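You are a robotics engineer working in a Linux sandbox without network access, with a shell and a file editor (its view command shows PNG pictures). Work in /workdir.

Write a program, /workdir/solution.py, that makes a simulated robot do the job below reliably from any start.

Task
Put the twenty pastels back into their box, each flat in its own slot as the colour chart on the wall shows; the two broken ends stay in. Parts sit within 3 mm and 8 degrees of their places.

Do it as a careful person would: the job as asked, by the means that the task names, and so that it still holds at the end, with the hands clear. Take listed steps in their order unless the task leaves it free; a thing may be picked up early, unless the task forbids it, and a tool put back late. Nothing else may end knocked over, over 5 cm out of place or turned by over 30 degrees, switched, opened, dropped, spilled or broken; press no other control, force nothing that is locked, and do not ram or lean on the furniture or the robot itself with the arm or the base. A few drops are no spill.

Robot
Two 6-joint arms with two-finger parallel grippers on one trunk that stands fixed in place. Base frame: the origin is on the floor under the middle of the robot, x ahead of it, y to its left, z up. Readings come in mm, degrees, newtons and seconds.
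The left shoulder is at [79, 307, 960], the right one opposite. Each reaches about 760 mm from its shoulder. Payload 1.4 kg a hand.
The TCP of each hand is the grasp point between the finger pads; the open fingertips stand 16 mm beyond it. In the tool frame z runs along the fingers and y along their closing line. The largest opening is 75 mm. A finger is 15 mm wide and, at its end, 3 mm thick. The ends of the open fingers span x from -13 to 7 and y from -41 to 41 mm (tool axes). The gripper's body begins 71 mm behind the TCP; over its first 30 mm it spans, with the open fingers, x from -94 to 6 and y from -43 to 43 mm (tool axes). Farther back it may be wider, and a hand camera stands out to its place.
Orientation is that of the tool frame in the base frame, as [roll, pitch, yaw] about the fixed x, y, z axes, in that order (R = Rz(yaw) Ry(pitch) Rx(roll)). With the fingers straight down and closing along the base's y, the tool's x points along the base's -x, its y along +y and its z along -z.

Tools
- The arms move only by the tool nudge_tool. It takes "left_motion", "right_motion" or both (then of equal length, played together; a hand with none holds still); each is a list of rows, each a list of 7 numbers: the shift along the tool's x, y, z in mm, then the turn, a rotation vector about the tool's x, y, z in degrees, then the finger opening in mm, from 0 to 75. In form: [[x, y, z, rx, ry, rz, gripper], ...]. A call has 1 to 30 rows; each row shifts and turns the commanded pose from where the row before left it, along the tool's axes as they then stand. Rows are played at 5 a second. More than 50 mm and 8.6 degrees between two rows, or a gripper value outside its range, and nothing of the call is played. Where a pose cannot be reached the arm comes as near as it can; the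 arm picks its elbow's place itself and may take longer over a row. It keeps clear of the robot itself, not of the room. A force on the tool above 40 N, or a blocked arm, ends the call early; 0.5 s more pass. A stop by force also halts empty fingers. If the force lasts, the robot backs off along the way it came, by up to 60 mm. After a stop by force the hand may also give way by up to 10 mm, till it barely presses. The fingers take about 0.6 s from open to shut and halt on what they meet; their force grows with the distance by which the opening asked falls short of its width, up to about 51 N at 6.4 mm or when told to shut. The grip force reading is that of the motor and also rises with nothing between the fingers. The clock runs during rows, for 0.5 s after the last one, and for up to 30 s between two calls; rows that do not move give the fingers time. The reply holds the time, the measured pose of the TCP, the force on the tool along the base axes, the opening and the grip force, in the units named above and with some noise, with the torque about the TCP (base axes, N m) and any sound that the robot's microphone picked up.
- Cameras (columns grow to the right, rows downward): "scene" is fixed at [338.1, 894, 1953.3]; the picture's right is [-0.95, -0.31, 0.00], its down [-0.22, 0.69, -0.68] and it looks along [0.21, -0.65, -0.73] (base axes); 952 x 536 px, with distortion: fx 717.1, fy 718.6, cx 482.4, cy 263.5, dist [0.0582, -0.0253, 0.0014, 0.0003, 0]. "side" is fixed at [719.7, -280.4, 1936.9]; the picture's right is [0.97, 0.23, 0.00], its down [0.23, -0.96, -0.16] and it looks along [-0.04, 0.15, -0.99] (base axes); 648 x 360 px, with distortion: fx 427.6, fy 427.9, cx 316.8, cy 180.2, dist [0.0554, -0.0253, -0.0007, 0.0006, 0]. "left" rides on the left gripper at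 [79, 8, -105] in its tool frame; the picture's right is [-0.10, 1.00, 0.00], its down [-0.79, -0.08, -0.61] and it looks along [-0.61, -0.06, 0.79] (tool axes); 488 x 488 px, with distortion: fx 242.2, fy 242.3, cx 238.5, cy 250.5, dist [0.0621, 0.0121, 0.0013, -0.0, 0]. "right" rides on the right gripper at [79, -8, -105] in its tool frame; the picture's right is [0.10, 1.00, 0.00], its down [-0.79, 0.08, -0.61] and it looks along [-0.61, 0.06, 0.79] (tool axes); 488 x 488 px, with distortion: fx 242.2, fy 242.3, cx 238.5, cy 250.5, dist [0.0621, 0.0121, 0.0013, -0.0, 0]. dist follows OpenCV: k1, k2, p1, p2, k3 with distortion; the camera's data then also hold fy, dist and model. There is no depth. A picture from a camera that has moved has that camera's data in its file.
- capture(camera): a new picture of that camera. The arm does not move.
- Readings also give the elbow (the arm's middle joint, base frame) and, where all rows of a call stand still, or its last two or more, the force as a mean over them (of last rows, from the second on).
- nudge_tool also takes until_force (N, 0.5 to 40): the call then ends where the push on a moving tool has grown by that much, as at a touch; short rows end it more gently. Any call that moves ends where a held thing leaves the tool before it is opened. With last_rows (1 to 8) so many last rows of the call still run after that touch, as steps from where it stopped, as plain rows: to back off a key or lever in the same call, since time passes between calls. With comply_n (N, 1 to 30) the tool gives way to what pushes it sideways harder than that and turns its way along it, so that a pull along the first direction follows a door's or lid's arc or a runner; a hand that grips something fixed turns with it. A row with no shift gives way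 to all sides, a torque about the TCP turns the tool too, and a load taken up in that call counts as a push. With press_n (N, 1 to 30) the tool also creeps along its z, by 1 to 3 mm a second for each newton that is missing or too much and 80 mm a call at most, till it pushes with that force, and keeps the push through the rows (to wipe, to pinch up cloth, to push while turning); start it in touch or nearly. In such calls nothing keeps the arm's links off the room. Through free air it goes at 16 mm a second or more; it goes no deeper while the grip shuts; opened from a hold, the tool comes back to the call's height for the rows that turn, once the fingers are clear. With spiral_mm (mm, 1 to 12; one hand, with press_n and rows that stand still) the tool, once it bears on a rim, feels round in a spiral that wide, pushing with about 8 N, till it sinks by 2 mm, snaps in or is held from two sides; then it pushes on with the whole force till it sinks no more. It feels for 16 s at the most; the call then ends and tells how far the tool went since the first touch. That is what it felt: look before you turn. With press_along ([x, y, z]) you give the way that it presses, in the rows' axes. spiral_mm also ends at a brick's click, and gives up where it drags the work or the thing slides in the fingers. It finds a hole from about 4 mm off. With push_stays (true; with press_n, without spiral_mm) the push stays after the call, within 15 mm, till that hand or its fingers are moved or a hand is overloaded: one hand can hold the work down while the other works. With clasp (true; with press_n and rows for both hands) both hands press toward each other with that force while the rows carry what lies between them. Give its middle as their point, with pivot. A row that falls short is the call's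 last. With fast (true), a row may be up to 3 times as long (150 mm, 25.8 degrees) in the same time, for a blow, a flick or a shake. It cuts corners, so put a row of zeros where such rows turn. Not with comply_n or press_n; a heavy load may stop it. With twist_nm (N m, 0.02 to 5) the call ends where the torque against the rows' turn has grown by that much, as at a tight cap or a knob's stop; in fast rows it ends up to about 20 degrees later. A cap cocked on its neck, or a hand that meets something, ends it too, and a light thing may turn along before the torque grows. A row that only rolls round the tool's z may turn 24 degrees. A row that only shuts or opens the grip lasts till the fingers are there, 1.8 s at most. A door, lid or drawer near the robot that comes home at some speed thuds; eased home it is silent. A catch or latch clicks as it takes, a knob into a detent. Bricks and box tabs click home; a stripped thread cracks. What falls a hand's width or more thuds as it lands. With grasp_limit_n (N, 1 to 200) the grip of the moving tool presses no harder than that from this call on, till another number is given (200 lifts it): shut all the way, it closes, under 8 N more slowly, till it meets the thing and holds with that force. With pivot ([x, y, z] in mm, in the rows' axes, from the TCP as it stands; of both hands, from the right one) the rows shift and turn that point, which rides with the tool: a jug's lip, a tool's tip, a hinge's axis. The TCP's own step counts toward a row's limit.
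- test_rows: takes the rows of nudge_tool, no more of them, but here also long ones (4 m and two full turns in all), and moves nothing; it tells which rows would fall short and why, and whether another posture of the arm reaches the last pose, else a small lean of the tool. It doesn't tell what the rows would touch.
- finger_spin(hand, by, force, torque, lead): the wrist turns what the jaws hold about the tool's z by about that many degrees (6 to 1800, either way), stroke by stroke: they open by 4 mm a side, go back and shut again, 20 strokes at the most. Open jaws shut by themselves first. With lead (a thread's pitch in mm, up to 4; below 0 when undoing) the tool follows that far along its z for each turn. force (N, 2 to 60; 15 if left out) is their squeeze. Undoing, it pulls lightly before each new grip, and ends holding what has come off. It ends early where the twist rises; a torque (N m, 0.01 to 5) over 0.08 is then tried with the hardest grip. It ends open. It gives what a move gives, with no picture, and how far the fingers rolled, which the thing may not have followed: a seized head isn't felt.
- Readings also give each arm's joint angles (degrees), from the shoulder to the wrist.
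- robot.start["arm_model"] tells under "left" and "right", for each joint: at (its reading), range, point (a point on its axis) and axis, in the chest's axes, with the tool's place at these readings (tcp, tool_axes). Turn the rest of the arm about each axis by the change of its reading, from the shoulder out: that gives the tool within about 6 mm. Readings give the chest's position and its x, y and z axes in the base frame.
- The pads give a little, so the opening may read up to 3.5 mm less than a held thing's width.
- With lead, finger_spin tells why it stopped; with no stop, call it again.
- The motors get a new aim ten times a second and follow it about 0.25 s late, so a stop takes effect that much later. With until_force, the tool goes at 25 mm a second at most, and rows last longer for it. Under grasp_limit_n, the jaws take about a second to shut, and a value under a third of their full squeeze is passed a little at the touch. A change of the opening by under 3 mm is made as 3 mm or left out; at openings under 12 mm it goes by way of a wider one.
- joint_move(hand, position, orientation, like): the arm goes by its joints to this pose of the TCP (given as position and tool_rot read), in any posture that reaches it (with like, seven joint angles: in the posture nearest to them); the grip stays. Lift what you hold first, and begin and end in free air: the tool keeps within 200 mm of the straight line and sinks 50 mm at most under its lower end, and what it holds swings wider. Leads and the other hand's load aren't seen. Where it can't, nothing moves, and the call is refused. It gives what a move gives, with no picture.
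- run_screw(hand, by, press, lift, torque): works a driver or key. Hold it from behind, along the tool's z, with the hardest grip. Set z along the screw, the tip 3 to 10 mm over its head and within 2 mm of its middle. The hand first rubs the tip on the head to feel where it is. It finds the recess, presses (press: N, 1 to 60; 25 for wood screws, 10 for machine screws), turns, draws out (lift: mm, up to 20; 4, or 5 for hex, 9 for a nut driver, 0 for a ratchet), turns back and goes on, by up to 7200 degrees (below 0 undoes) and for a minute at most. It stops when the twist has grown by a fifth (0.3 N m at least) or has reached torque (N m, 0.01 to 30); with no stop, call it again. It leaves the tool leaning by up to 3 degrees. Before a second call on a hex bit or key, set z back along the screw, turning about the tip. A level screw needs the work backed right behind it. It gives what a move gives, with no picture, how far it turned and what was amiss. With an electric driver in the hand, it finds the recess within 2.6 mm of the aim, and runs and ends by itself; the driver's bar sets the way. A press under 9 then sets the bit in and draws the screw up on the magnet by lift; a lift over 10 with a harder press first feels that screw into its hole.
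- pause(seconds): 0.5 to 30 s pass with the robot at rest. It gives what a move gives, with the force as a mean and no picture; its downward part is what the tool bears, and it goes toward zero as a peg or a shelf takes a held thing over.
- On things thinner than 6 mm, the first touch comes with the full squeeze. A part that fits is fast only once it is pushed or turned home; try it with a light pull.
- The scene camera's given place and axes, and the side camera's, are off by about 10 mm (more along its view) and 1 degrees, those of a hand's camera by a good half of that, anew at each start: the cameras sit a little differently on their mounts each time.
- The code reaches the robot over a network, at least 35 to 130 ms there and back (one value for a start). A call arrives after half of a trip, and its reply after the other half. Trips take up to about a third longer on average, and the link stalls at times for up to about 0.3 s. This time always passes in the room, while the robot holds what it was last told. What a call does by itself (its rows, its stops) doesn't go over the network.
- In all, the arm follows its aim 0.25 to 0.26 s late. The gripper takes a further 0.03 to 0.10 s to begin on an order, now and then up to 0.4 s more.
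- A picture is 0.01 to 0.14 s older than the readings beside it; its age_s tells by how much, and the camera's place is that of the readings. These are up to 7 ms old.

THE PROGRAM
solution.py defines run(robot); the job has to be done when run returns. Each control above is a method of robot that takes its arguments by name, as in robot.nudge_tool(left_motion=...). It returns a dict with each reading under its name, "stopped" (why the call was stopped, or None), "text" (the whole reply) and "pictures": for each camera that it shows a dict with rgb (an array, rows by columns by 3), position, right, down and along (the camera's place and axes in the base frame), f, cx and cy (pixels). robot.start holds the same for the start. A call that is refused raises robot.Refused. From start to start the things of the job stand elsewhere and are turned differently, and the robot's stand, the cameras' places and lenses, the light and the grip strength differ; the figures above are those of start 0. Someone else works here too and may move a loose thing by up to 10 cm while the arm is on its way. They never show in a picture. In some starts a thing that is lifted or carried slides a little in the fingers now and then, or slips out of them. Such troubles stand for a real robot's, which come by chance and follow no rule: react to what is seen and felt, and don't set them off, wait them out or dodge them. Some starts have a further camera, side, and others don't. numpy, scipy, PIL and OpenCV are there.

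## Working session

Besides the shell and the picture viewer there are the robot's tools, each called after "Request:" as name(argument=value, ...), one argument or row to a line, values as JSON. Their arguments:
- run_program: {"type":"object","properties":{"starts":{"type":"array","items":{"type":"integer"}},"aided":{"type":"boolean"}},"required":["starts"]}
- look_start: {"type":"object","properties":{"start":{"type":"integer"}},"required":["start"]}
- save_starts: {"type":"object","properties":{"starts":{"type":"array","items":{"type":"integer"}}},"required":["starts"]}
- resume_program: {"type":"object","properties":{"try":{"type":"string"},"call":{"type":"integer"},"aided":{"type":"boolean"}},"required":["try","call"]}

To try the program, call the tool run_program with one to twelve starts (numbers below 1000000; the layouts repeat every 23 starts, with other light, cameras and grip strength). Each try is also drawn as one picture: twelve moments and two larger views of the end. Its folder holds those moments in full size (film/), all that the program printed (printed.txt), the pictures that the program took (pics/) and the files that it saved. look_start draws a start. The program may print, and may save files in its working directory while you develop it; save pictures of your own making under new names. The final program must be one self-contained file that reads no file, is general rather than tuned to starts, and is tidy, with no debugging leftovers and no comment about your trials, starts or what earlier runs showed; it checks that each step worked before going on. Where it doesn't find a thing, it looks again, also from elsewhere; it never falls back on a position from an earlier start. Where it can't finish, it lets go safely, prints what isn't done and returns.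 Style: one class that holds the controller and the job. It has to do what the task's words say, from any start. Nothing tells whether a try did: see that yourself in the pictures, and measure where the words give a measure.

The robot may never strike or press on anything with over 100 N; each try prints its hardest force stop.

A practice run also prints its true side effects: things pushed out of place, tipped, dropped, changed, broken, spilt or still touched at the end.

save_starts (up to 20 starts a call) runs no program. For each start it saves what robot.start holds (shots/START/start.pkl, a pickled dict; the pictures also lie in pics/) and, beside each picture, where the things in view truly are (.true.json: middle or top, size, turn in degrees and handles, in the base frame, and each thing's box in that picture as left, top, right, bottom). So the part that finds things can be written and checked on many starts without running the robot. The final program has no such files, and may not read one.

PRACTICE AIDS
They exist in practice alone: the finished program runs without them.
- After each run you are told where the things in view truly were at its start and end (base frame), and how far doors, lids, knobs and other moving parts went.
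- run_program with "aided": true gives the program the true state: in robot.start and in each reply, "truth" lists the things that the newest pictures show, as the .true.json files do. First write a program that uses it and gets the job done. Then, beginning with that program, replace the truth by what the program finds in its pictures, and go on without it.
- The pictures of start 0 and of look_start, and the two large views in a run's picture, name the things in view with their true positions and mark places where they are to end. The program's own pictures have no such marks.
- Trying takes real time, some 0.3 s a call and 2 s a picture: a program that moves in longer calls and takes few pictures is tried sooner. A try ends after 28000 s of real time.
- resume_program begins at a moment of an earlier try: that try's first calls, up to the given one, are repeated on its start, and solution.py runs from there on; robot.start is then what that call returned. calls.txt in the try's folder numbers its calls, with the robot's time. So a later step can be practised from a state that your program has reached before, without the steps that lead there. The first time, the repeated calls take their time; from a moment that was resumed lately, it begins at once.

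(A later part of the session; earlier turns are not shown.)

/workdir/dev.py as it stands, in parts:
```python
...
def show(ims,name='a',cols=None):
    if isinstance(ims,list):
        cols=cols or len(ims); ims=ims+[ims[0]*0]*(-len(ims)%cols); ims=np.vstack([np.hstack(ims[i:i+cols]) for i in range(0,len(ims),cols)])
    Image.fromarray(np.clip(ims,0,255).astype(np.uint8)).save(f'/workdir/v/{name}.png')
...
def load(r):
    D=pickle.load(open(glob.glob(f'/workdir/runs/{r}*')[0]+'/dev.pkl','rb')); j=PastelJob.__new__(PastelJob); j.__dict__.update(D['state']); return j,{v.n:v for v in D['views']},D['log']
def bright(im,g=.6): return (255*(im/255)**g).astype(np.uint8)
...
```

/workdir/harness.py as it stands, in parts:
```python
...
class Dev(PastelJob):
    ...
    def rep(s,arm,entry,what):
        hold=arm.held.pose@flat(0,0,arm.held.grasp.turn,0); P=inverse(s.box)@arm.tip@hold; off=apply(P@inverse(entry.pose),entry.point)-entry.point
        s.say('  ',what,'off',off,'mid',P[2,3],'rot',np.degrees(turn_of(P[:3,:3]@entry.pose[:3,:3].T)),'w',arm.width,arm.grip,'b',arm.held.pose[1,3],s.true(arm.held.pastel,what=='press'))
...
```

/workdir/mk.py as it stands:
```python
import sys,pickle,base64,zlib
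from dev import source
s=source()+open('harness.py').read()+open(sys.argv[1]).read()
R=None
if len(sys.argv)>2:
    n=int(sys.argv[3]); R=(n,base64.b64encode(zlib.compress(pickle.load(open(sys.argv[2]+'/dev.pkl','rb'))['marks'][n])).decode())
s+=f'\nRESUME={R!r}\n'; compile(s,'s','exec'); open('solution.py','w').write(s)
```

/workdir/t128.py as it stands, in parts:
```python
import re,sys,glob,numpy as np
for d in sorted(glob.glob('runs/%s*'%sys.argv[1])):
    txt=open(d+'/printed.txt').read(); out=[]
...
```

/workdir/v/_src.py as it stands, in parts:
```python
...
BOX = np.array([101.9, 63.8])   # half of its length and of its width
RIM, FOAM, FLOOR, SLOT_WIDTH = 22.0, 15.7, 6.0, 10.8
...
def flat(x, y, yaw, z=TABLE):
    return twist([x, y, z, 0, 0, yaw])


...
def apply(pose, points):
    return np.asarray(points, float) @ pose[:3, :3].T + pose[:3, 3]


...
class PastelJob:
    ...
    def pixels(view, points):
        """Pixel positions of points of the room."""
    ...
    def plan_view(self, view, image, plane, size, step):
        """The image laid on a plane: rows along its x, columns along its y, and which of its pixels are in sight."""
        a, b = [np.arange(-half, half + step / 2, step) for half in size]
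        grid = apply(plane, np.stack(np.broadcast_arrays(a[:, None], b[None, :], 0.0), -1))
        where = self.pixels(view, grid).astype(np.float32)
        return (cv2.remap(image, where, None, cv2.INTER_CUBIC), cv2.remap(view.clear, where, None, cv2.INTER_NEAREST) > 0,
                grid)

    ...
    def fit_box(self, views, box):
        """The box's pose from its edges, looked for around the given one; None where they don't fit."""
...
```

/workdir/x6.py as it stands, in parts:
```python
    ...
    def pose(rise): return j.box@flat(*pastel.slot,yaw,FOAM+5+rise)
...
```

```bash
cd /workdir && python3 - <<'E'
from dev import *
j,V,L=load('043_start135'); ims=[]
for p in j.pastels: p.home=False
for n in sorted(V):
    if 205<n<241:
        v=V[n]; im=bright(v.rgb).copy(); b=j.fit_box([v],v.box)
        print(n,v.arm.hand,v.q,v.box[:2,3],None if b is None else b[:3,3],'%.2f'%j.share)
        c=j.pixels(v,apply(v.box,[(x*BOX[0],y*BOX[1],RIM) for x,y in((1,1),(1,-1),(-1,-1),(-1,1))])); cv2.polylines(im,[np.int32(c)],True,(255,0,0),1); ims.append(im)
show(ims[1:7],cols=3)
for a in j.arms: print(a.errors)
E
```

```text
209 left [ 28.87  55.63  47.34  44.53  88.82   3.82] [724.20   2.09] [724.20   2.14 760.77] 0.96
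212 left [ 23.50  54.90  50.57  43.05  89.21   3.67] [724.20   2.09] [723.06   0.30 760.59] 0.96
217 right [ 30.60  77.00  17.94  42.61 103.23  23.87] [723.06   0.30] [729.55  21.37 759.60] 0.96
222 left [ 29.00  55.80  46.97  44.37  88.87   3.97] [723.06   0.30] [723.68  -0.00 760.95] 0.96
225 left [ 23.57  54.65  50.79  43.15  89.21   3.56] [723.06   0.30] [724.04   1.72 760.74] 0.96
230 right [ 30.54  78.23  19.73  42.07 103.14  23.82] [724.04   1.72] None 0.00
240 left [ 36.23  55.87  43.36  69.10  88.50   3.30] [459.25   9.80] None 0.00
[ -0.16  -1.86  -0.40   0.03  -0.70  -0.02   0.66  -0.24   1.61   0.69  -3.55   0.36   0.07   0.75   0.15   0.08  -0.02   0.06   0.08   0.08   0.03   0.32  -0.03   0.22  -0.27  -0.41]
[ 11.88   2.86  -8.23   0.25  -0.93   0.28   0.23  -1.85   6.17   2.80  -1.88   1.57   0.70   0.97   0.03   0.12   0.12   0.06   0.09   0.12   0.74   0.09   0.05  -0.08  -0.47  -0.23]
```

View /workdir/v/a.png

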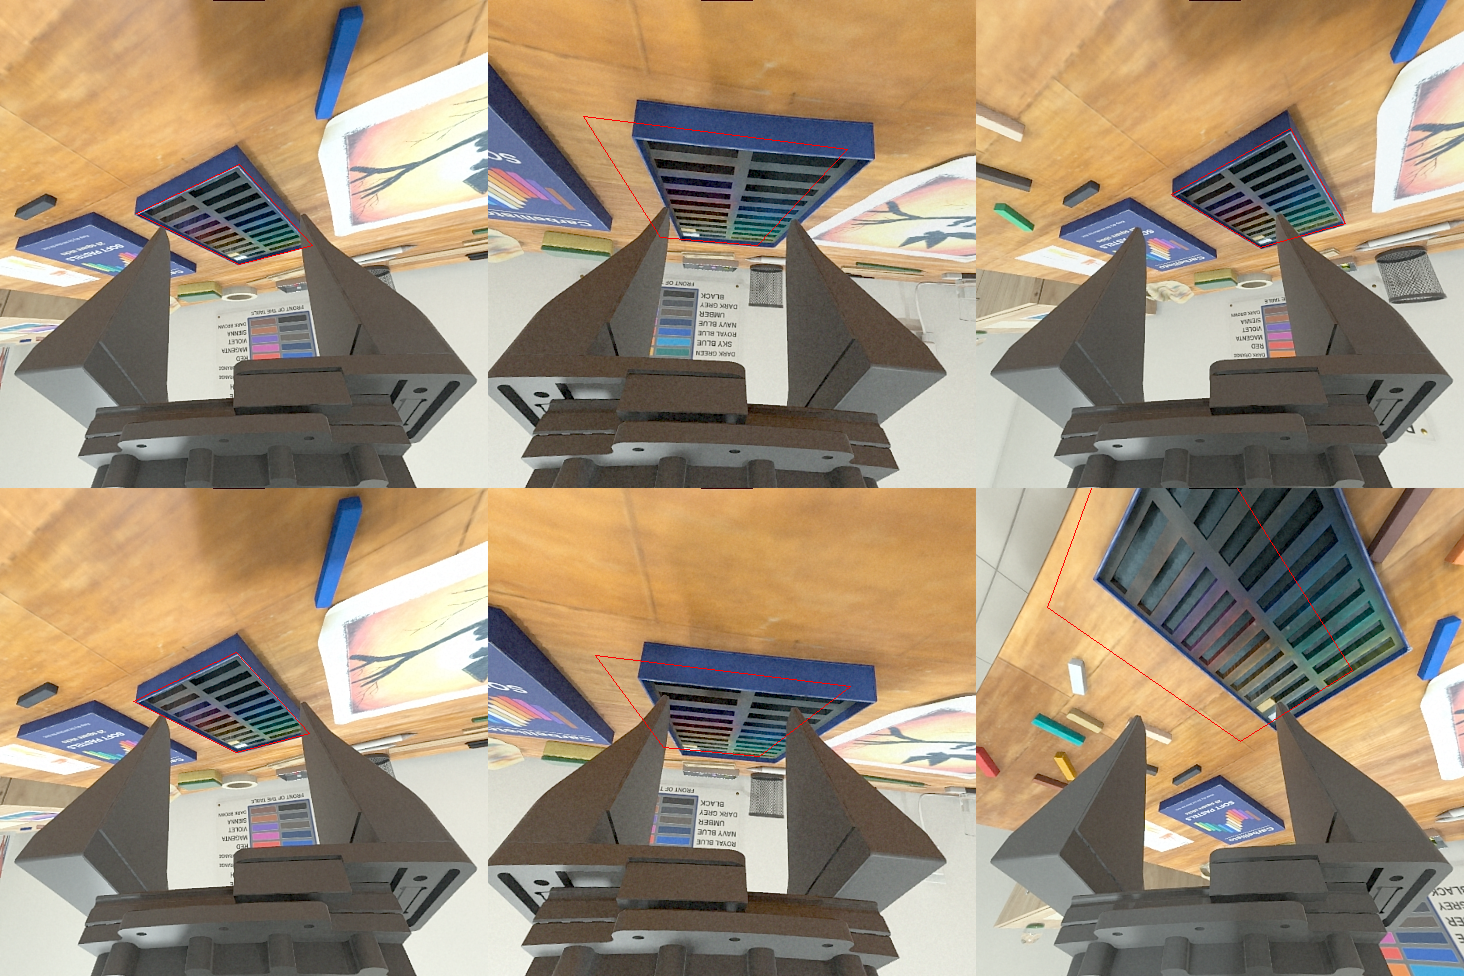

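```bash
cd /workdir
python3 - <<'E'
import re,glob,numpy as np,collections
G=collections.defaultdict(list)
for d in glob.glob('/workdir/runs/043*')+glob.glob('/workdir/runs/037*'):
    for m in re.finditer(r'STATE ([a-z ]+?) (flat|raised|hidden|empty) \[(.*?)\] T z=(\d+) tilt=(\S+)',open(d+'/printed.txt').read()):
        z,t=int(m[4])-760,float(m[5]); e=np.array(m[3].split(),float)
        left=m[1] in 'yellow,light green,teal,dark green,sky blue,royal blue,navy blue,umber,dark grey,black'.split(',')
        e=e if left else e[::-1]   # inner -> outer
        k='seat' if z<13 else 'foam' if z>=19 else 'roll' if t>25 else 'ramp'
        G[k].append((m[1],m[2],z,t,e))
for k,v in G.items():
    E=np.array([x[4] for x in v]); print(k,len(v),'pcts',np.percentile(E,[2,20,50,80,98],axis=0).T.round(1).tolist())
for x in G['foam']+G['roll'][::3]: print(x)
print([x for x in G['ramp'] if x[4][2]>7])
E
```

```text
ramp 144 pcts [[2.5, 3.4, 10.9, 11.0, 11.0], [8.4, 9.0, 9.4, 9.8, 11.0], [6.5, 7.1, 7.4, 7.9, 8.9]]
seat 172 pcts [[3.6, 4.8, 5.2, 5.6, 5.9], [4.3, 4.9, 5.3, 5.6, 6.0], [4.0, 5.0, 5.4, 5.6, 5.9]]
foam 19 pcts [[2.5, 4.4, 5.8, 9.7, 11.0], [2.5, 2.8, 6.1, 9.6, 10.8], [2.5, 2.9, 6.3, 9.7, 10.7]]
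roll 29 pcts [[7.5, 8.1, 8.6, 9.7, 11.0], [2.6, 7.4, 8.4, 9.2, 9.8], [2.5, 7.5, 8.5, 9.2, 10.4]]
('yellow', 'raised', 20, 28.0, array([3.7, 2.6, 2.5]))
('sienna', 'raised', 20, 0.0, array([11. , 10.4,  9.7]))
('yellow', 'raised', 20, 0.0, array([2.5, 2.5, 2.5]))
('dark brown', 'raised', 20, 26.0, array([11. , 11. , 10.3]))
('dark grey', 'empty', 20, 0.0, array([4.9, 5.5, 5.9]))
('dark grey', 'empty', 20, 0.0, array([5. , 5.3, 5.6]))
('dark grey', 'empty', 20, 0.0, array([5.3, 5.9, 6.2]))
('dark brown', 'empty', 20, 0.0, array([5.5, 6. , 6.3]))
('dark brown', 'empty', 20, 0.0, array([5.8, 6.1, 6.3]))
('dark brown', 'empty', 20, 0.0, array([6.3, 6.3, 6.4]))
('magenta', 'raised', 20, 29.0, array([10.5,  9.6,  8.9]))
('magenta', 'raised', 20, 0.0, array([2.6, 2.5, 2.5]))
('yellow', 'raised', 20, 0.0, array([10.6,  2.9,  4.5]))
('yellow', 'empty', 20, 0.0, array([4.8, 6.7, 3.1]))
('yellow', 'raised', 20, 0.0, array([2.5, 2.5, 2.5]))
('dark grey', 'raised', 20, 0.0, array([6.9, 7. , 7.4]))
('dark grey', 'raised', 20, 0.0, array([8.7, 9.2, 9.7]))
('dark grey', 'raised', 20, 0.0, array([ 9. ,  9.7, 10.3]))
('dark grey', 'raised', 20, 0.0, array([ 9.2, 10.1, 10.9]))
('yellow', 'raised', 17, 42.0, array([10.2,  2.5,  2.5]))
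('black', 'raised', 17, 36.0, array([7.9, 7.7, 7.8]))
('yellow', 'raised', 17, 37.0, array([8.3, 8.3, 8.1]))
('yellow', 'raised', 17, 46.0, array([8.6, 8.8, 8.7]))
('yellow', 'raised', 16, 90.0, array([11. ,  9.8,  7.6]))
('yellow', 'raised', 17, 39.0, array([9.5, 9.4, 9.3]))
('dark brown', 'raised', 17, 39.0, array([8.1, 8.2, 8.3]))
('magenta', 'raised', 17, 40.0, array([7.6, 7.4, 7.2]))
('magenta', 'raised', 17, 43.0, array([8.6, 8.6, 8.5]))
('yellow', 'raised', 16, 90.0, array([10.9,  6.2, 10.9]))
[('dark green', 'raised', 16, 10.0, array([11. ,  9.4,  7.4])), ('magenta', 'raised', 16, 11.0, array([ 2.5, 10.5,  8.4])), ('sienna', 'raised', 16, 11.0, array([ 2.5, 10.2,  8.1])), ('red', 'raised', 16, 11.0, array([ 2.5, 10. ,  7.8])), ('dark brown', 'raised', 16, 11.0, array([11. ,  9.3,  7.2])), ('teal', 'raised', 16, 11.0, array([ 2.8, 11. ,  8.8])), ('violet', 'raised', 16, 11.0, array([11. ,  9.2,  7.1])), ('umber', 'raised', 16, 11.0, array([2.5, 9.5, 7.3])), ('royal blue', 'raised', 17, 11.0, array([11. ,  9.2,  7.2])), ('dark grey', 'raised', 16, 11.0, array([10.8,  9.1,  7.2])), ('light green', 'raised', 16, 10.0, array([5.1, 2.5, 9.3])), ('dark orange', 'raised', 16, 11.0, array([11. ,  9.1,  7.1])), ('violet', 'raised', 16, 12.0, array([11. ,  9.3,  7.7])), ('dark orange', 'raised', 16, 11.0, array([11. ,  9.8,  7.8])), ('magenta', 'raised', 16, 11.0, array([11., 10.,  8.])), ('dark brown', 'raised', 16, 11.0, array([2.5, 9.5, 8.2])), ('red', 'raised', 16, 10.0, array([11. ,  9.4,  7.6])), ('umber', 'raised', 16, 10.0, array([11. ,  9.7,  7.8])), ('royal blue', 'raised', 16, 10.0, array([11. ,  9.4,  7.7])), ('navy blue', 'raised', 16, 10.0, array([11. ,  9.6,  7.7])), ('dark green', 'raised', 16, 10.0, array([11. ,  9.3,  7.4])), ('yellow', 'raised', 16, 10.0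, array([ 3.8, 10.9,  8.4])), ('sky blue', 'raised', 16, 10.0, array([10.4,  8.7,  7.1])), ('light green', 'raised', 16, 10.0, array([11. ,  9.7,  7.6])), ('magenta', 'raised', 16, 11.0, array([ 2.5, 10.1,  7.9])), ('violet', 'raised', 16, 11.0, array([ 2.5, 10.4,  8.2])), ('sienna', 'raised', 16, 11.0, array([11. ,  9.4,  7.3])), ('red', 'raised', 16, 11.0, array([ 2.5, 10.1,  7.9])), ('light green', 'raised', 17, 11.0, array([11. ,  9.3,  7.1])), ('teal', 'raised', 16, 11.0, array([11. , 10. ,  7.9])), ('dark orange', 'raised', 16, 11.0, array([11. ,  9. ,  7.1])), ('navy blue', 'raised', 16, 10.0, array([2.5, 9.6, 8.2])), ('dark grey', 'raised', 16, 11.0, array([2.5, 9.8, 7.7])), ('sky blue', 'raised', 16, 10.0, array([11. ,  9.5,  7.7])), ('red', 'raised', 16, 11.0, array([11. ,  9.3,  7.2])), ('magenta', 'raised', 16, 11.0, array([11. ,  9.3,  7.3])), ('teal', 'raised', 16, 11.0, array([10.9,  9.5,  7.6])), ('sienna', 'raised', 16, 11.0, array([11. ,  9.4,  7.6])), ('umber', 'raised', 16, 10.0, array([10.9,  9.1,  7.2])), ('dark brown', 'raised', 16, 11.0, array([10.6,  8.9,  7.3])), ('royal blue', 'raised', 16, 11.0, array([10.6,  9.1,  7.1])), ('light green', 'raised', 16, 11.0, array([10.9,  9.2,  7.1])), ('dark orange', 'raised', 16, 11.0, array([10.9,  9.1,  7.1])), ('yellow', 'raised', 16, 10.0, array([11. ,  9.6,  8.1])), ('dark green', 'raised', 16, 10.0, array([11. ,  9.5,  7.7])), ('red', 'raised', 17, 11.0, array([11. ,  9.6,  7.4])), ('umber', 'raised', 16, 10.0, array([11. ,  9.7,  7.9])), ('magenta', 'raised', 16, 11.0, array([10.9,  9. ,  7.3])), ('royal blue', 'raised', 16, 10.0, array([11. ,  9.6,  7.7])), ('sky blue', 'raised', 16, 10.0, array([11. ,  9.3,  7.3])), ('sienna', 'raised', 16, 10.0, array([10.8,  9.3,  7.5])), ('navy blue', 'raised', 16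, 10.0, array([11. ,  9.2,  7.3])), ('light green', 'raised', 16, 10.0, array([11. ,  9.3,  7.4])), ('dark grey', 'raised', 16, 11.0, array([11. ,  9.4,  7.6])), ('dark brown', 'raised', 16, 11.0, array([10.9,  9.1,  7.1])), ('yellow', 'raised', 16, 10.0, array([ 2.8, 10.7,  8.1])), ('dark orange', 'raised', 17, 11.0, array([11. ,  9.7,  7.6])), ('sky blue', 'raised', 16, 11.0, array([11. ,  9.6,  7.4])), ('dark green', 'raised', 16, 10.0, array([11. , 10. ,  7.9])), ('dark grey', 'raised', 16, 11.0, array([ 2.5, 10. ,  7.9])), ('magenta', 'raised', 16, 11.0, array([11. ,  9.5,  7.5])), ('umber', 'raised', 16, 11.0, array([2.5, 9.9, 7.7])), ('sienna', 'raised', 16, 11.0, array([11. ,  9.5,  7.5])), ('violet', 'raised', 16, 11.0, array([10.9,  9.2,  7.2])), ('royal blue', 'raised', 16, 11.0, array([10.8,  9.2,  7.2])), ('red', 'raised', 16, 11.0, array([10.8,  9.1,  7.1])), ('light green', 'raised', 16, 11.0, array([11. ,  9.1,  7.1])), ('teal', 'raised', 16, 11.0, array([11. ,  9.4,  7.2])), ('sienna', 'raised', 16, 11.0, array([11. ,  9.7,  7.7])), ('dark brown', 'raised', 16, 11.0, array([10.9,  9.2,  7.5])), ('red', 'raised', 16, 10.0, array([11. ,  9.6,  7.7])), ('violet', 'raised', 16, 11.0, array([11. ,  9.4,  7.4])), ('dark orange', 'raised', 16, 11.0, array([11. ,  9.6,  7.6])), ('dark green', 'raised', 16, 10.0, array([10.8,  9.3,  7.3])), ('light green', 'raised', 16, 11.0, array([11. ,  9.9,  7.7])), ('royal blue', 'raised', 16, 10.0, array([10.8,  9.1,  7.3])), ('umber', 'raised', 16, 11.0, array([11. ,  9. ,  7.7])), ('yellow', 'raised', 16, 10.0, array([11. , 10. ,  7.7])), ('navy blue', 'raised', 16, 10.0, array([11. ,  8.8,  7.2])), ('navy blue', 'raised', 16, 10.0, array([10.8,  8.8,  7.4])), ('royal blue', 'raised', 16, 10.0, array([11. ,  9.7,  7.9])),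 ('umber', 'raised', 16, 11.0, array([10.9,  9.4,  7.2])), ('dark grey', 'raised', 16, 10.0, array([ 2.5, 10. ,  7.7])), ('navy blue', 'raised', 16, 10.0, array([10.7,  9. ,  7.1])), ('dark green', 'raised', 16, 10.0, array([11. ,  9.1,  7.2])), ('dark orange', 'raised', 16, 11.0, array([11. ,  9. ,  7.2])), ('violet', 'raised', 16, 11.0, array([11. ,  9.3,  7.3])), ('sienna', 'raised', 16, 11.0, array([11. ,  9.6,  7.7])), ('dark brown', 'raised', 16, 11.0, array([11. ,  9.4,  7.4])), ('teal', 'raised', 16, 11.0, array([11. ,  9.7,  7.3])), ('magenta', 'raised', 16, 11.0, array([11. ,  9.2,  7.2])), ('light green', 'raised', 16, 10.0, array([ 2.9, 10.7,  7.8])), ('yellow', 'raised', 16, 10.0, array([ 3.5, 11. ,  8.9])), ('yellow', 'raised', 16, 10.0, array([ 3.2, 11. ,  9.2])), ('dark brown', 'raised', 16, 11.0, array([2.5, 9.7, 7.9])), ('magenta', 'raised', 16, 11.0, array([ 2.5, 10. ,  7.9])), ('sienna', 'raised', 16, 11.0, array([11. ,  9.6,  7.5])), ('red', 'raised', 16, 11.0, array([ 2.5, 10.1,  8. ])), ('violet', 'raised', 16, 11.0, array([11. ,  9.5,  7.5])), ('dark green', 'raised', 16, 11.0, array([10.9,  9.1,  7.4])), ('teal', 'raised', 16, 11.0, array([3.9, 2.5, 8.9])), ('royal blue', 'raised', 16, 11.0, array([ 3. , 10.8,  8.2])), ('royal blue', 'raised', 16, 10.0, array([ 3.2, 11. ,  9.1])), ('light green', 'raised', 16, 11.0, array([ 3.1, 10.7,  8.1])), ('navy blue', 'raised', 17, 11.0, array([2.5, 9.8, 7.6])), ('dark grey', 'raised', 16, 11.0, array([2.5, 9.6, 7.5])), ('dark orange', 'raised', 16, 11.0, array([11. ,  9.4,  7.4])), ('dark green', 'raised', 16, 10.0, array([ 2.5, 10.1,  8. ])), ('umber', 'raised', 16, 10.0, array([2.5, 9.7, 7.8])), ('red', 'raised', 17, 11.0, array([11. ,  9.6,  7.9])), ('yellow', 'raised', 16, 10.0, array([ 2.8, 10.7,  8.2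])), ('royal blue', 'raised', 16, 10.0, array([10.9,  9.4,  7.4])), ('sky blue', 'raised', 16, 10.0, array([11. ,  9.5,  7.4])), ('dark brown', 'raised', 16, 11.0, array([11. ,  9. ,  7.3])), ('navy blue', 'raised', 16, 10.0, array([11. ,  9.2,  7.4])), ('dark grey', 'raised', 17, 11.0, array([11. ,  9.1,  7.1])), ('teal', 'raised', 16, 10.0, array([11. ,  9.3,  7.4]))]
```

```bash
cd /workdir && cat > t129.py <<'E'
from dev import *
ims=[]
for r in sorted(glob.glob('runs/%s*'%sys.argv[1])):
    j,V,L=load(r[5:]); best=None
    for n in sorted(V)[::-1]:
        v=V[n]
        if v.box is None or v.held or n<max(V)-120: continue
        t,clear,grid=j.plan_view(v,np.float32(v.rgb),v.box@flat(0,0,0,FOAM),(110,70),2)
        s=clear.mean()-np.linalg.norm(v.pose[:3,3]-v.box[:3,3])/1500
        if best is None or s>best[0]: best=s,n
        if n<max(V)-45 and best: break
    v=V[best[1]]; b=j.fit_box([v],v.box); b=v.box if b is None else b
    t,clear,grid=j.plan_view(v,np.float32(v.rgb),b@flat(0,0,0,FOAM),(110,70),.4)
    im=np.ascontiguousarray(bright(np.clip(t,0,255),.7)[::-1,::-1]); cv2.putText(im,f'{r[-3:]} {best[1]}',(5,20),0,.6,(255,0,0),2); ims.append(im)
show(ims,cols=min(len(ims),5))
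E
python3 t129.py 043
```

```text
(no output)
```

View /workdir/v/a.png

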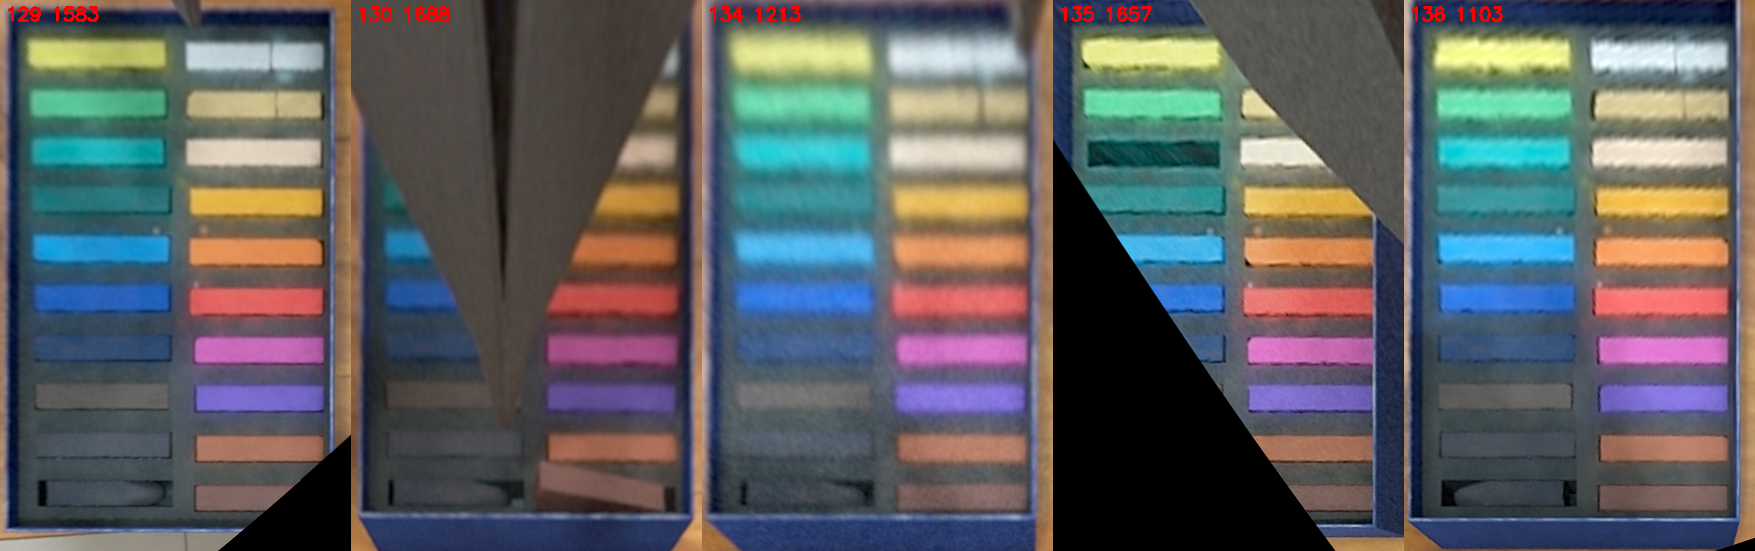

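```bash
cd /workdir && ls start0/pics runs/043_start134 | head -30; python3 - <<'E'
from dev import *
for r in ['043_start129','043_start134','043_start136','037_start131','037_start132','037_start133']:
    j,V,L=load(r); del V
    T=next(rep['truth'] for n,name,k,rep in L[::-1] if rep.get('truth')); P={p.name+' pastel':p for p in j.pastels}
    A=np.array([P[t['name']].slot for t in T if t['name']!='black pastel']); B=np.array([t['centre'][:2] for t in T if t['name']!='black pastel'])
    M=cv2.estimateAffinePartial2D(np.float32(B),np.float32(A),method=cv2.LMEDS)[0]; b=next(t for t in T if t['name']=='black pastel')
    print(r,'black off',M@[*b['centre'][:2],1]-P['black pastel'].slot,'others max',np.abs(np.c_[B,np.ones(len(B))]@M.T-A).max(0), 'tilts',[t['tilt'] for t in T if t['tilt']>3])
E
```

```text
runs/043_start134:
calls.txt
dev.pkl
film
film.png
pics
printed.txt
solution.py

start0/pics:
000_left.json
000_left.png
000_right.json
000_right.png
000_scene.json
000_scene.png
000_side.json
000_side.png
043_start129 black off [  0.43   0.34] others max [  0.73   0.58] tilts [90]
043_start134 black off [  0.20   0.86] others max [  0.66   0.68] tilts []
043_start136 black off [  0.04   0.71] others max [  0.65   0.66] tilts [90]
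037_start131 black off [  0.30   3.22] others max [  0.55   0.59] tilts []
037_start132 black off [ -0.12  -0.33] others max [  0.59   1.11] tilts []
037_start133 black off [ -0.67   1.80] others max [  0.55   0.84] tilts []
```

```bash
cd /workdir; wc -l p*.py consts.py harness.py mk.py dev.py; cat consts.py; cat p0_head.py; cat p6_plan.py
```

```text
  105 p0_head.py
  112 p1_arm.py
  163 p2_calib.py
  169 p3_pastel.py
  143 p4_box.py
  152 p5_move.py
  172 p6_plan.py
  329 p7_act.py
  171 p8_job.py
   70 consts.py
   50 harness.py
    7 mk.py
   66 dev.py
 1709 total
GAMMA = 2.2

# The hand. Its frame here is that of the TCP moved to the ends of the fingers.
TIP = 16.0
TIP_SPAN = 78.0                 # between the middles of the open fingertips
TIP_CORNER = (6.3, 0, -2.7)     # the place between the fingertips' corners that the hand's camera sees
FINGER = np.array([[(7, 0, 0), (-6, 0, 0), (7, 3, 0), (-6, 3, 0), (9, 0, -30), (8, 7, -30), (-27, 0, -30), (-27, 7, -30)],
                   [(9, 0, -30), (8, 7, -30), (-27, 0, -30), (-27, 7, -30), (11, 0, -85), (6, 27, -66), (6, 27, -85),
                    (-55, 0, -66)]], float)
BULGES = [(110, 0, -121), (-94, 43, -100), (-94, -43, -100)]   # the camera and the corners of the body
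STAND = np.array([183, 862])    # they clear the robot's stand where they are this far ahead, or this high

# The arm's errors: its foot's pose, joint offsets, sag, backlash and the camera's pose on the hand.
ERROR_SPREAD = np.r_[8, 8, 6, 1, 1, 1.5, 2, 2, 3, 3, 3, 0.5, 0.5, 0.4, [0.06] * 6, [0.4] * 3, [0.6] * 3]
ERROR_MEAN = np.r_[0, 0, 0, 0, -0.5, 0, [0] * 5, 0.5, 0, 0.5, 0.2, 0.06, 0, 0.05, 0.07, 0.07, [0] * 6]
VIEW_SPREAD = np.array([1.2, 1.2, 0.3, 0.25, 0.25, 0.6])

STRAIGHT_ELBOW = 28.0           # the elbow is kept bent beyond this reading
LAG = np.array([0.38, 1.2, 0.95, 0.95, 0.68, 0.62])     # degrees by which friction stops each joint short of its aim
STIFFNESS = np.array([1400, 1400, 1400, 175, 175, 175])     # N mm a degree
CARRY = 60.0                    # height of the fingertips on the way across the table
WOOD = np.array([0.39, 0.56])

# Poses for looking over the table, for the right arm: bearing, distance, height, yaw from the bearing, lean, roll.
SURVEY = [(-16, 400, 124, 100, -10, 0), (-16, 490, 124, 100, 0, 0), (32, 490, 124, 100, -10, 0),
          (32, 400, 124, 100, -10, 0), (24, 450, 124, 50, 0, 0), (22, 568, 106, 0, 30, 0),
          (32, 450, 124, -100, -10, 0), (28, 460, 44, -70, 0, 12), (0, 400, 124, -100, -10, 0),
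          (8, 400, 124, -50, -10, 0), (-8, 400, 124, -50, -10, 0), (14, 440, 44, 10, 0, 0)]
REST = (-30, 300, 175, 0, 0, 0)

# The box: x runs to its far end, y to its left.
BOX = np.array([101.9, 63.8])   # half of its length and of its width
RIM, FOAM, FLOOR, SLOT_WIDTH = 22.0, 15.7, 6.0, 10.8

EDGE_STEP = 0.25
BOX_SPREAD = np.array([8, 8, 1.2, 0.6, 0.6, 8])

SIDE, DIAGONAL = 10.0, 14.1
HUE_SCALE = np.diag([1 / 0.11, 1 / 0.2])
# The chart, column by column from the back: name, tones against the wood, length, and the slot's x, y and length.
CHART = [
    ('yellow', (-0.39, 0.32, 0.32), 54, 88.2, 30.5, 55.3),
    ('light green', (-1.48, -0.20, 0.05), 52, 68.6, 29.9, 54.8),
    ('teal', (-2.70, -0.60, -0.33), 50, 49.3, 29.9, 53.5),
    ('dark green', (-1.65, -0.61, -0.53), 53, 30.5, 28.9, 56.3),
    ('sky blue', (-2.29, -1.03, -0.25), 52, 10.8, 29.0, 55.0),
    ('royal blue', (-1.46, -1.43, -0.38), 51, -8.9, 28.6, 54.6),
    ('navy blue', (-0.84, -1.04, -0.52), 51, -28.8, 28.6, 55.2),
    ('umber', (-0.37, -0.54, -0.41), 51, -48.3, 29.1, 54.5),
    ('dark grey', (-0.52, -0.69, -0.59), 51, -67.6, 28.3, 54.9),
    ('black', (-0.51, -0.69, -0.74), 41, -87.0, 27.7, 54.8),
    ('white', (-0.49, -0.60, 0.70), 34, 87.5, -21.8, 35.4),
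    ('ochre', (-0.28, -0.14, 0.40), 34, 68.2, -23.6, 37.8),
    ('peach', (-0.29, -0.41, 0.60), 53, 48.9, -32.2, 54.5),
    ('light orange', (-0.06, 0.65, 0.13), 52, 29.4, -33.2, 53.7),
    ('dark orange', (0.24, 0.13, 0.09), 52, 9.4, -33.1, 53.8),
    ('red', (0.74, -0.53, -0.02), 52, -10.4, -33.0, 54.5),
    ('magenta', (0.49, -1.32, 0.19), 51, -29.9, -33.6, 52.5),
    ('violet', (-0.21, -1.45, -0.01), 51, -49.0, -33.9, 52.2),
    ('sienna', (0.12, -0.29, -0.11), 49, -69.1, -33.8, 51.8),
    ('dark brown', (-0.08, -0.50, -0.34), 49, -88.9, -33.6, 52.1),
]

BITE = 4.3                      # how far a held pastel stands out below the fingertips
HOLD = 13.0                     # the fingers take it this far from the end that goes into the slot first
LEANS = (0, 8, -8, 15, -15, 22, 28)
TILT = 10.0                     # it enters the slot with its outer end tilted down by this angle,
BACK = 6.5                      # and this far from the slot's end
SHORT = 40.0                    # a shorter one would jam on the slant, so it is led to the slot's end before it is let go
BEHIND = 16.0                   # the fingers that shove it home start this far from the slot's other end
"""Put twenty pastels back into their box, each into the slot that the colour chart gives it."""
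from itertools import combinations, product
from types import SimpleNamespace as Record

import cv2
import numpy as np
from scipy.ndimage import distance_transform_edt, gaussian_filter1d, map_coordinates, maximum_filter1d
from scipy.optimize import linear_sum_assignment
from scipy.spatial.transform import Rotation

HANDS = ('left', 'right')
JOINTS = [0, 1, 3, 4, 5, 6]     # the readings that belong to real joints
TABLE = 760.0                   # the calibration makes this the height of the table top
DOWN = np.diag([-1.0, 1.0, -1.0])


def turn(vector):
    return cv2.Rodrigues(np.asarray(vector, float))[0]


def turn_of(matrix):
    return Rotation.from_matrix(matrix).as_rotvec()


def frame(rotation=np.eye(3), position=(0, 0, 0)):
    result = np.eye(4)
    result[:3, :3], result[:3, 3] = rotation, position
    return result


def twist(values):
    """Frame from a shift in mm and a rotation vector in degrees."""
    return frame(turn(np.radians(values[3:])), values[:3])


def flat(x, y, yaw, z=TABLE):
    return twist([x, y, z, 0, 0, yaw])


def raised(pose, rise):
    return frame(position=(0, 0, rise)) @ pose


def height_of(pose):
    return pose[2, 3] - TABLE


def yaw_of(pose):
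    return np.degrees(np.arctan2(pose[1, 0], pose[0, 0]))


def flattened(pose):
    return flat(*pose[:2, 3], yaw_of(pose))


def apply(pose, points):
    return np.asarray(points, float) @ pose[:3, :3].T + pose[:3, 3]


def apart(a, b):
    return np.hypot(*(a[:2, 3] - b[:2, 3]))


def inverse(pose):
    return frame(pose[:3, :3].T, -pose[:3, :3].T @ pose[:3, 3])


def tool_pose(position, yaw, lean=0.0, roll=0.0):
    """Fingers down; at yaw 0 the camera is on the robot's side and a lean points the fingers away from it."""
    return frame(Rotation.from_euler('ZYX', [yaw, -lean, roll], degrees=True).as_matrix() @ DOWN, position)


def make_grasp(arm, turn=0, lean=0, roll=0, shift=0.0):
    """How an arm takes a pastel: the hand's angles against it, and how far beyond its middle the fingers are."""
    return Record(arm=arm, turn=turn, lean=lean, roll=roll, shift=shift)


def fit(residuals, x, scale, rounds, steps=1e-3):
    """Gauss-Newton; residuals(x) gives the data's misfit, weighted against outliers, and the priors' misfit."""
    x = np.array(x, float)
    for width in np.broadcast_to(scale, rounds):
        data, prior = residuals(x)
        now = np.r_[data, prior]
        slope = np.array([(np.concatenate(residuals(x + step)) - now) / steps for step in steps * np.eye(len(x))])
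        weight = np.r_[1 / (1 + (data / width) ** 2), np.ones(len(prior))]
        x -= np.linalg.solve((slope * weight) @ slope.T, (slope * weight) @ now)
    return x


class Mishap(Exception):
    """A step didn't work out."""


class PastelJob:
    def __init__(self, robot):
        self.robot = robot
        self.arms = [self.make_arm(hand) for hand in HANDS]
        self.pastels = [Record(index=k, name=name, colour=np.array(colour), length=length, worn=name == 'black',
                               size=min(slot_length - 1.4, length + 5), slot=np.array([x, y]), slot_length=slot_length,
                               pose=None, last=None, misses=[], entered=False, home=False, tries=0, fumbles=0)
                        for k, (name, colour, length, x, y, slot_length) in enumerate(CHART)]
        self.home = self.box = self.work = self.staged = self.grid = self.room = None
        self.box_lost = self.box_moved = self.box_doubted = False
        self.busy = self.arms[0]

    # ------------------------------------------------------------------ planning

    def map_table(self, views):
        """Note for each place how far it is from the table's edge and from the things that are not of the job."""
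        tones, seen, self.grid = self.table_map(views, TABLE)
        free = seen & (np.abs(tones[..., :2]) < (0.25, 0.38)).all(2)
        free |= self.box_distance(self.box, self.grid) < 12
        for pastel in self.pastels:
            if pastel.pose is not None:
                free |= self.pastel_distance(pastel, self.grid) < 10
        free = cv2.morphologyEx(np.uint8(free), cv2.MORPH_CLOSE, np.ones((4, 4)))
        self.room = 4 * (distance_transform_edt(free) - distance_transform_edt(1 - free))

    def table_room(self, points):
        return map_coordinates(self.room, ((points[..., :2] - self.grid[0, 0, :2]) / 4).T, order=1).T

    @staticmethod
    def box_distance(box, points):
        return (np.abs(apply(inverse(box), points)[..., :2]) - BOX).max(-1)

    @staticmethod
    def pastel_distance(pastel, points):
        local = apply(inverse(pastel.pose), points)
        return np.hypot(np.maximum(np.abs(local[..., 0]) - pastel.length / 2 + 3, 0), local[..., 1]) - SIDE / 2

    def loose_room(self, points, pastel, boxes):
        """How far points are from the other pastels on the table and from the box at these poses."""
        return np.min([self.box_distance(box, points) for box in boxes]
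                      + [self.pastel_distance(other, points) for other in self.pastels
                         if other is not pastel and other.pose is not None and not other.home], 0)

    @staticmethod
    def grasp_pose(pose, grasp):
        height = TABLE + (BITE if height_of(pose) < SIDE else FOAM) + 6 * abs(np.sin(np.radians(grasp.lean)))
        place = pose @ flat(0, 0, grasp.turn, 0) @ flat(grasp.shift, 0, 0, 0)
        return tool_pose((*place[:2, 3], height), yaw_of(place), grasp.lean, grasp.roll)

    def grasp_ease(self, pose, grasp):
        tip = self.grasp_pose(pose, grasp)
        ease = self.ease(grasp.arm, raised(tip, 25))
        return ease if ease < 0 else min(ease, self.ease(grasp.arm, tip))

    def grasp_opening(self, pastel, grasp):
        """The opening that leaves the fingers most room around the pastel, and that room."""
        tip = self.grasp_pose(pastel.pose, grasp)
        width = pastel.length + 3 if grasp.turn % 180 else SIDE
        if height_of(pastel.pose) > SIDE:
            return width + 11, -5.0 * bool(grasp.turn % 180)
        options = []
        for play in (10, 8, 6, 4):
            points = apply(tip, [(x, side * (width / 2 + play + 4), 0) for x in (-12, 0, 10) for side in (-1, 1)])
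            options.append((min(play, self.loose_room(points, pastel, [self.box]).min()), min(width + 2 * play, 75)))
        return max(options)[::-1]

    @staticmethod
    def make_entry(pastel, grasp):
        """The pose in the box in which the end that the fingers are near, tilted down, is about to enter its slot."""
        outward = np.sign(pastel.slot[1])
        back = (pastel.slot_length - pastel.size) / 2 if pastel.worn else BACK
        point = np.r_[pastel.slot + (0, outward * (pastel.slot_length / 2 - back)), FOAM]
        return Record(point=point, outward=outward, short=pastel.size < SHORT, pose=twist([*point, -outward * TILT, 0, 0])
                      @ flat(0, -outward * pastel.size / 2, 90 * outward * np.sign(grasp.shift), SIDE / 2))

    def entry_ease(self, box, pastel, grasp):
        centre = flat(0, 0, 0, TABLE + SIDE / 2)
        tip = (box @ self.make_entry(pastel, grasp).pose @ inverse(centre)
               @ self.grasp_pose(centre, make_grasp(grasp.arm, 0, grasp.lean, 0, grasp.shift)))
        return min(self.ease(grasp.arm, raised(tip, rise)) for rise in (16, -10))

    @staticmethod
    def end_grasps(pastel, arm, leans, turns):
        shift = pastel.size / 2 - HOLD - 3 * pastel.worn
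        return [make_grasp(arm, turn, lean, 0, side * shift) for lean, turn, side in product(leans, turns, (1, -1))]

    @staticmethod
    def slot_pose(pastel, along, lean):
        """The pose in the box of shut fingers that stand on the foam in line with a slot, this far out from its inner end."""
        x, y = pastel.slot + (min(lean / 5, 3), np.sign(pastel.slot[1]) * (along - pastel.slot_length / 2))
        return tool_pose((x, y, FOAM + 6.5 * np.sin(np.radians(lean))), 0, lean)

    def find_shover(self, pastel):
        """The arm, and its lean, that best reaches the foam around this pastel's slot."""
        options = []
        for arm, lean in product(self.arms, range(15, 42, 5)):
            ease = min(self.ease(arm, self.box @ raised(self.slot_pose(pastel, along, lean), rise))
                       for along, rise in product((-BEHIND, 11), (25, -6)))
            options.append((100 * min(ease, 0) + min(ease, 5) - 0.5 * lean + 6 * (arm is self.busy), arm, lean))
        return max(options, key=lambda option: option[0])[1:]

    def placers(self, box, pastel):
        """For each arm that reaches the pastel's slot, the grasp with the least lean that does."""
        return list(filter(None, (next((grasp for grasp in self.end_grasps(pastel, arm, LEANS, [0])
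                                        if self.entry_ease(box, pastel, grasp) > 0), None) for arm in self.arms)))

    def plan_work(self):
        """Choose where the box has to be drawn for the arms to reach all of its slots."""
        outline = np.array([(x * BOX[0], y * BOX[1], 0) for x in np.linspace(-1, 1, 9) for y in (-1, 1)])
        options = []
        for slant in (0, -0.09, 0.09, -0.18, 0.18):
            poses = []
            for distance in range(0, 400, 8):
                pose = self.home @ flat(-distance, slant * distance, 0, 0)
                room = self.table_room(apply(pose, outline if slant else outline[:2] * (1, 0.6, 1)))
                hand = pose @ tool_pose((self.pastels[9].slot[0] - 8, 0, FOAM), 0, 30)
                if distance > 30 and min(room.min(), self.stand_room(hand)) < 1:
                    break
                poses.append((distance, pose))
            for distance, pose in poses[::-4][:3]:
                self.work = pose
                lean = max(min((abs(grasp.lean) for grasp in self.placers(pose, self.pastels[k])), default=90) for k in (0, 10))
                options.append((lean + 50 * abs(slant) + 0.02 * distance, pose))
        self.work = min(options, key=lambda option: option[0])[1]

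    def lane(self):
        """Poses of the box on its ways between where it stood, where it stands and where it is filled."""
        stops = [pose[:3, 3] for pose in (self.home, self.box, self.work)]
        return [self.box] + [frame(self.work[:3, :3], place) for a, b in combinations(stops, 2)
                             for place in np.linspace(a, b, int(np.linalg.norm(a - b) / 25) + 2)]

    def plan_placing(self, pastel):
        """A grasp by which the pastel can go straight into its slot, or None."""
        options = []
        for arm in self.arms if height_of(pastel.pose) < SIDE else ():
            for grasp in self.end_grasps(pastel, arm, LEANS, (0, 180)):
                ease = self.grasp_ease(pastel.pose, grasp)
                room = self.grasp_opening(pastel, grasp)[1] if ease > 2 * pastel.fumbles else 0
                entry = self.entry_ease(self.box, pastel, grasp) if room > 1 else 0
                if entry > 0:
                    options.append((min(ease, 6) + min(entry, 8) + min(room, 5) - 0.4 * abs(grasp.lean)
                                    + (arm is self.busy), grasp))
        return max(options, key=lambda option: option[0], default=(0, None))[1]

    def find_spot(self, pastel, grasp, placer):
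        """A free pose on the table where the one grasp can lay the pastel and the other take it, or None."""
        places = self.grid[::4, ::4].reshape(-1, 3)
        far = np.max([np.hypot(*(places - arm.point[0])[:, :2].T) for arm in (grasp.arm, placer.arm)], 0)
        usable = (self.table_room(places) > 25) & (far < 620)
        places, far, boxes, spots = places[usable], far[usable], self.lane(), []
        for yaw in range(0, 180, 30):
            points = places[:, None] + apply(flat(0, 0, yaw, 0), [(x, 0, 0) for x in (-25, -12, 0, 12, 25)])
            room = np.minimum(self.loose_room(points, pastel, boxes), self.table_room(points) - 10).min(1)
            cost = np.abs(far - 400) + 0.2 * np.hypot(*(places - self.work[:3, 3])[:, :2].T) - 12 * np.minimum(room, 32)
            spots += [(cost[k], flat(*places[k, :2], yaw, TABLE + SIDE / 2)) for k in np.nonzero(room > 22)[0]]
        level = make_grasp(grasp.arm, grasp.turn, grasp.lean)
        for _, spot in sorted(spots, key=lambda option: option[0])[:300]:
            poses = (spot, spot @ flat(0, 0, 180, 0))
            if any(self.grasp_ease(pose, placer) > 3 for pose in poses):
                for pose in poses:
                    if self.grasp_ease(pose, level) > 2:
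                        return pose
        return None

    def plan_ferrying(self, pastel):
        """A grasp, and a free spot where it can lay the pastel, if possible for an arm that reaches its slot."""
        grasps = []
        for arm, turn, lean, roll in product(self.arms, (0, 180, 90, 270), (0, 14, 26, 38, -14, -26), (0, 10, -10)):
            grasp = make_grasp(arm, turn, lean, roll)
            ease = self.grasp_ease(pastel.pose, grasp)
            if ease > 0:
                room = self.grasp_opening(pastel, grasp)[1]
                grasps.append((abs(lean) + 1.5 * abs(roll) + 20 * bool(turn % 180) - 8 * min(room, 5)
                               - (2 + 3 * pastel.fumbles) * min(ease, 6), grasp))
        placers = self.placers(self.work if self.staged is None else self.box, pastel)
        options = [(cost + 0.7 * abs(placer.lean) + 6 * (placer.arm is not grasp.arm), grasp, placer)
                   for cost, grasp in sorted(grasps, key=lambda option: option[0])[:5] for placer in placers]
        options += [(cost + 100, grasp, make_grasp(grasp.arm)) for cost, grasp in grasps]
        for _, grasp, placer in sorted(options, key=lambda option: option[0])[:14]:
            spot = self.find_spot(pastel, grasp, placer)
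            if spot is not None:
                return grasp, spot
        raise Mishap(f'there is no way to fetch the {pastel.name} pastel')
```

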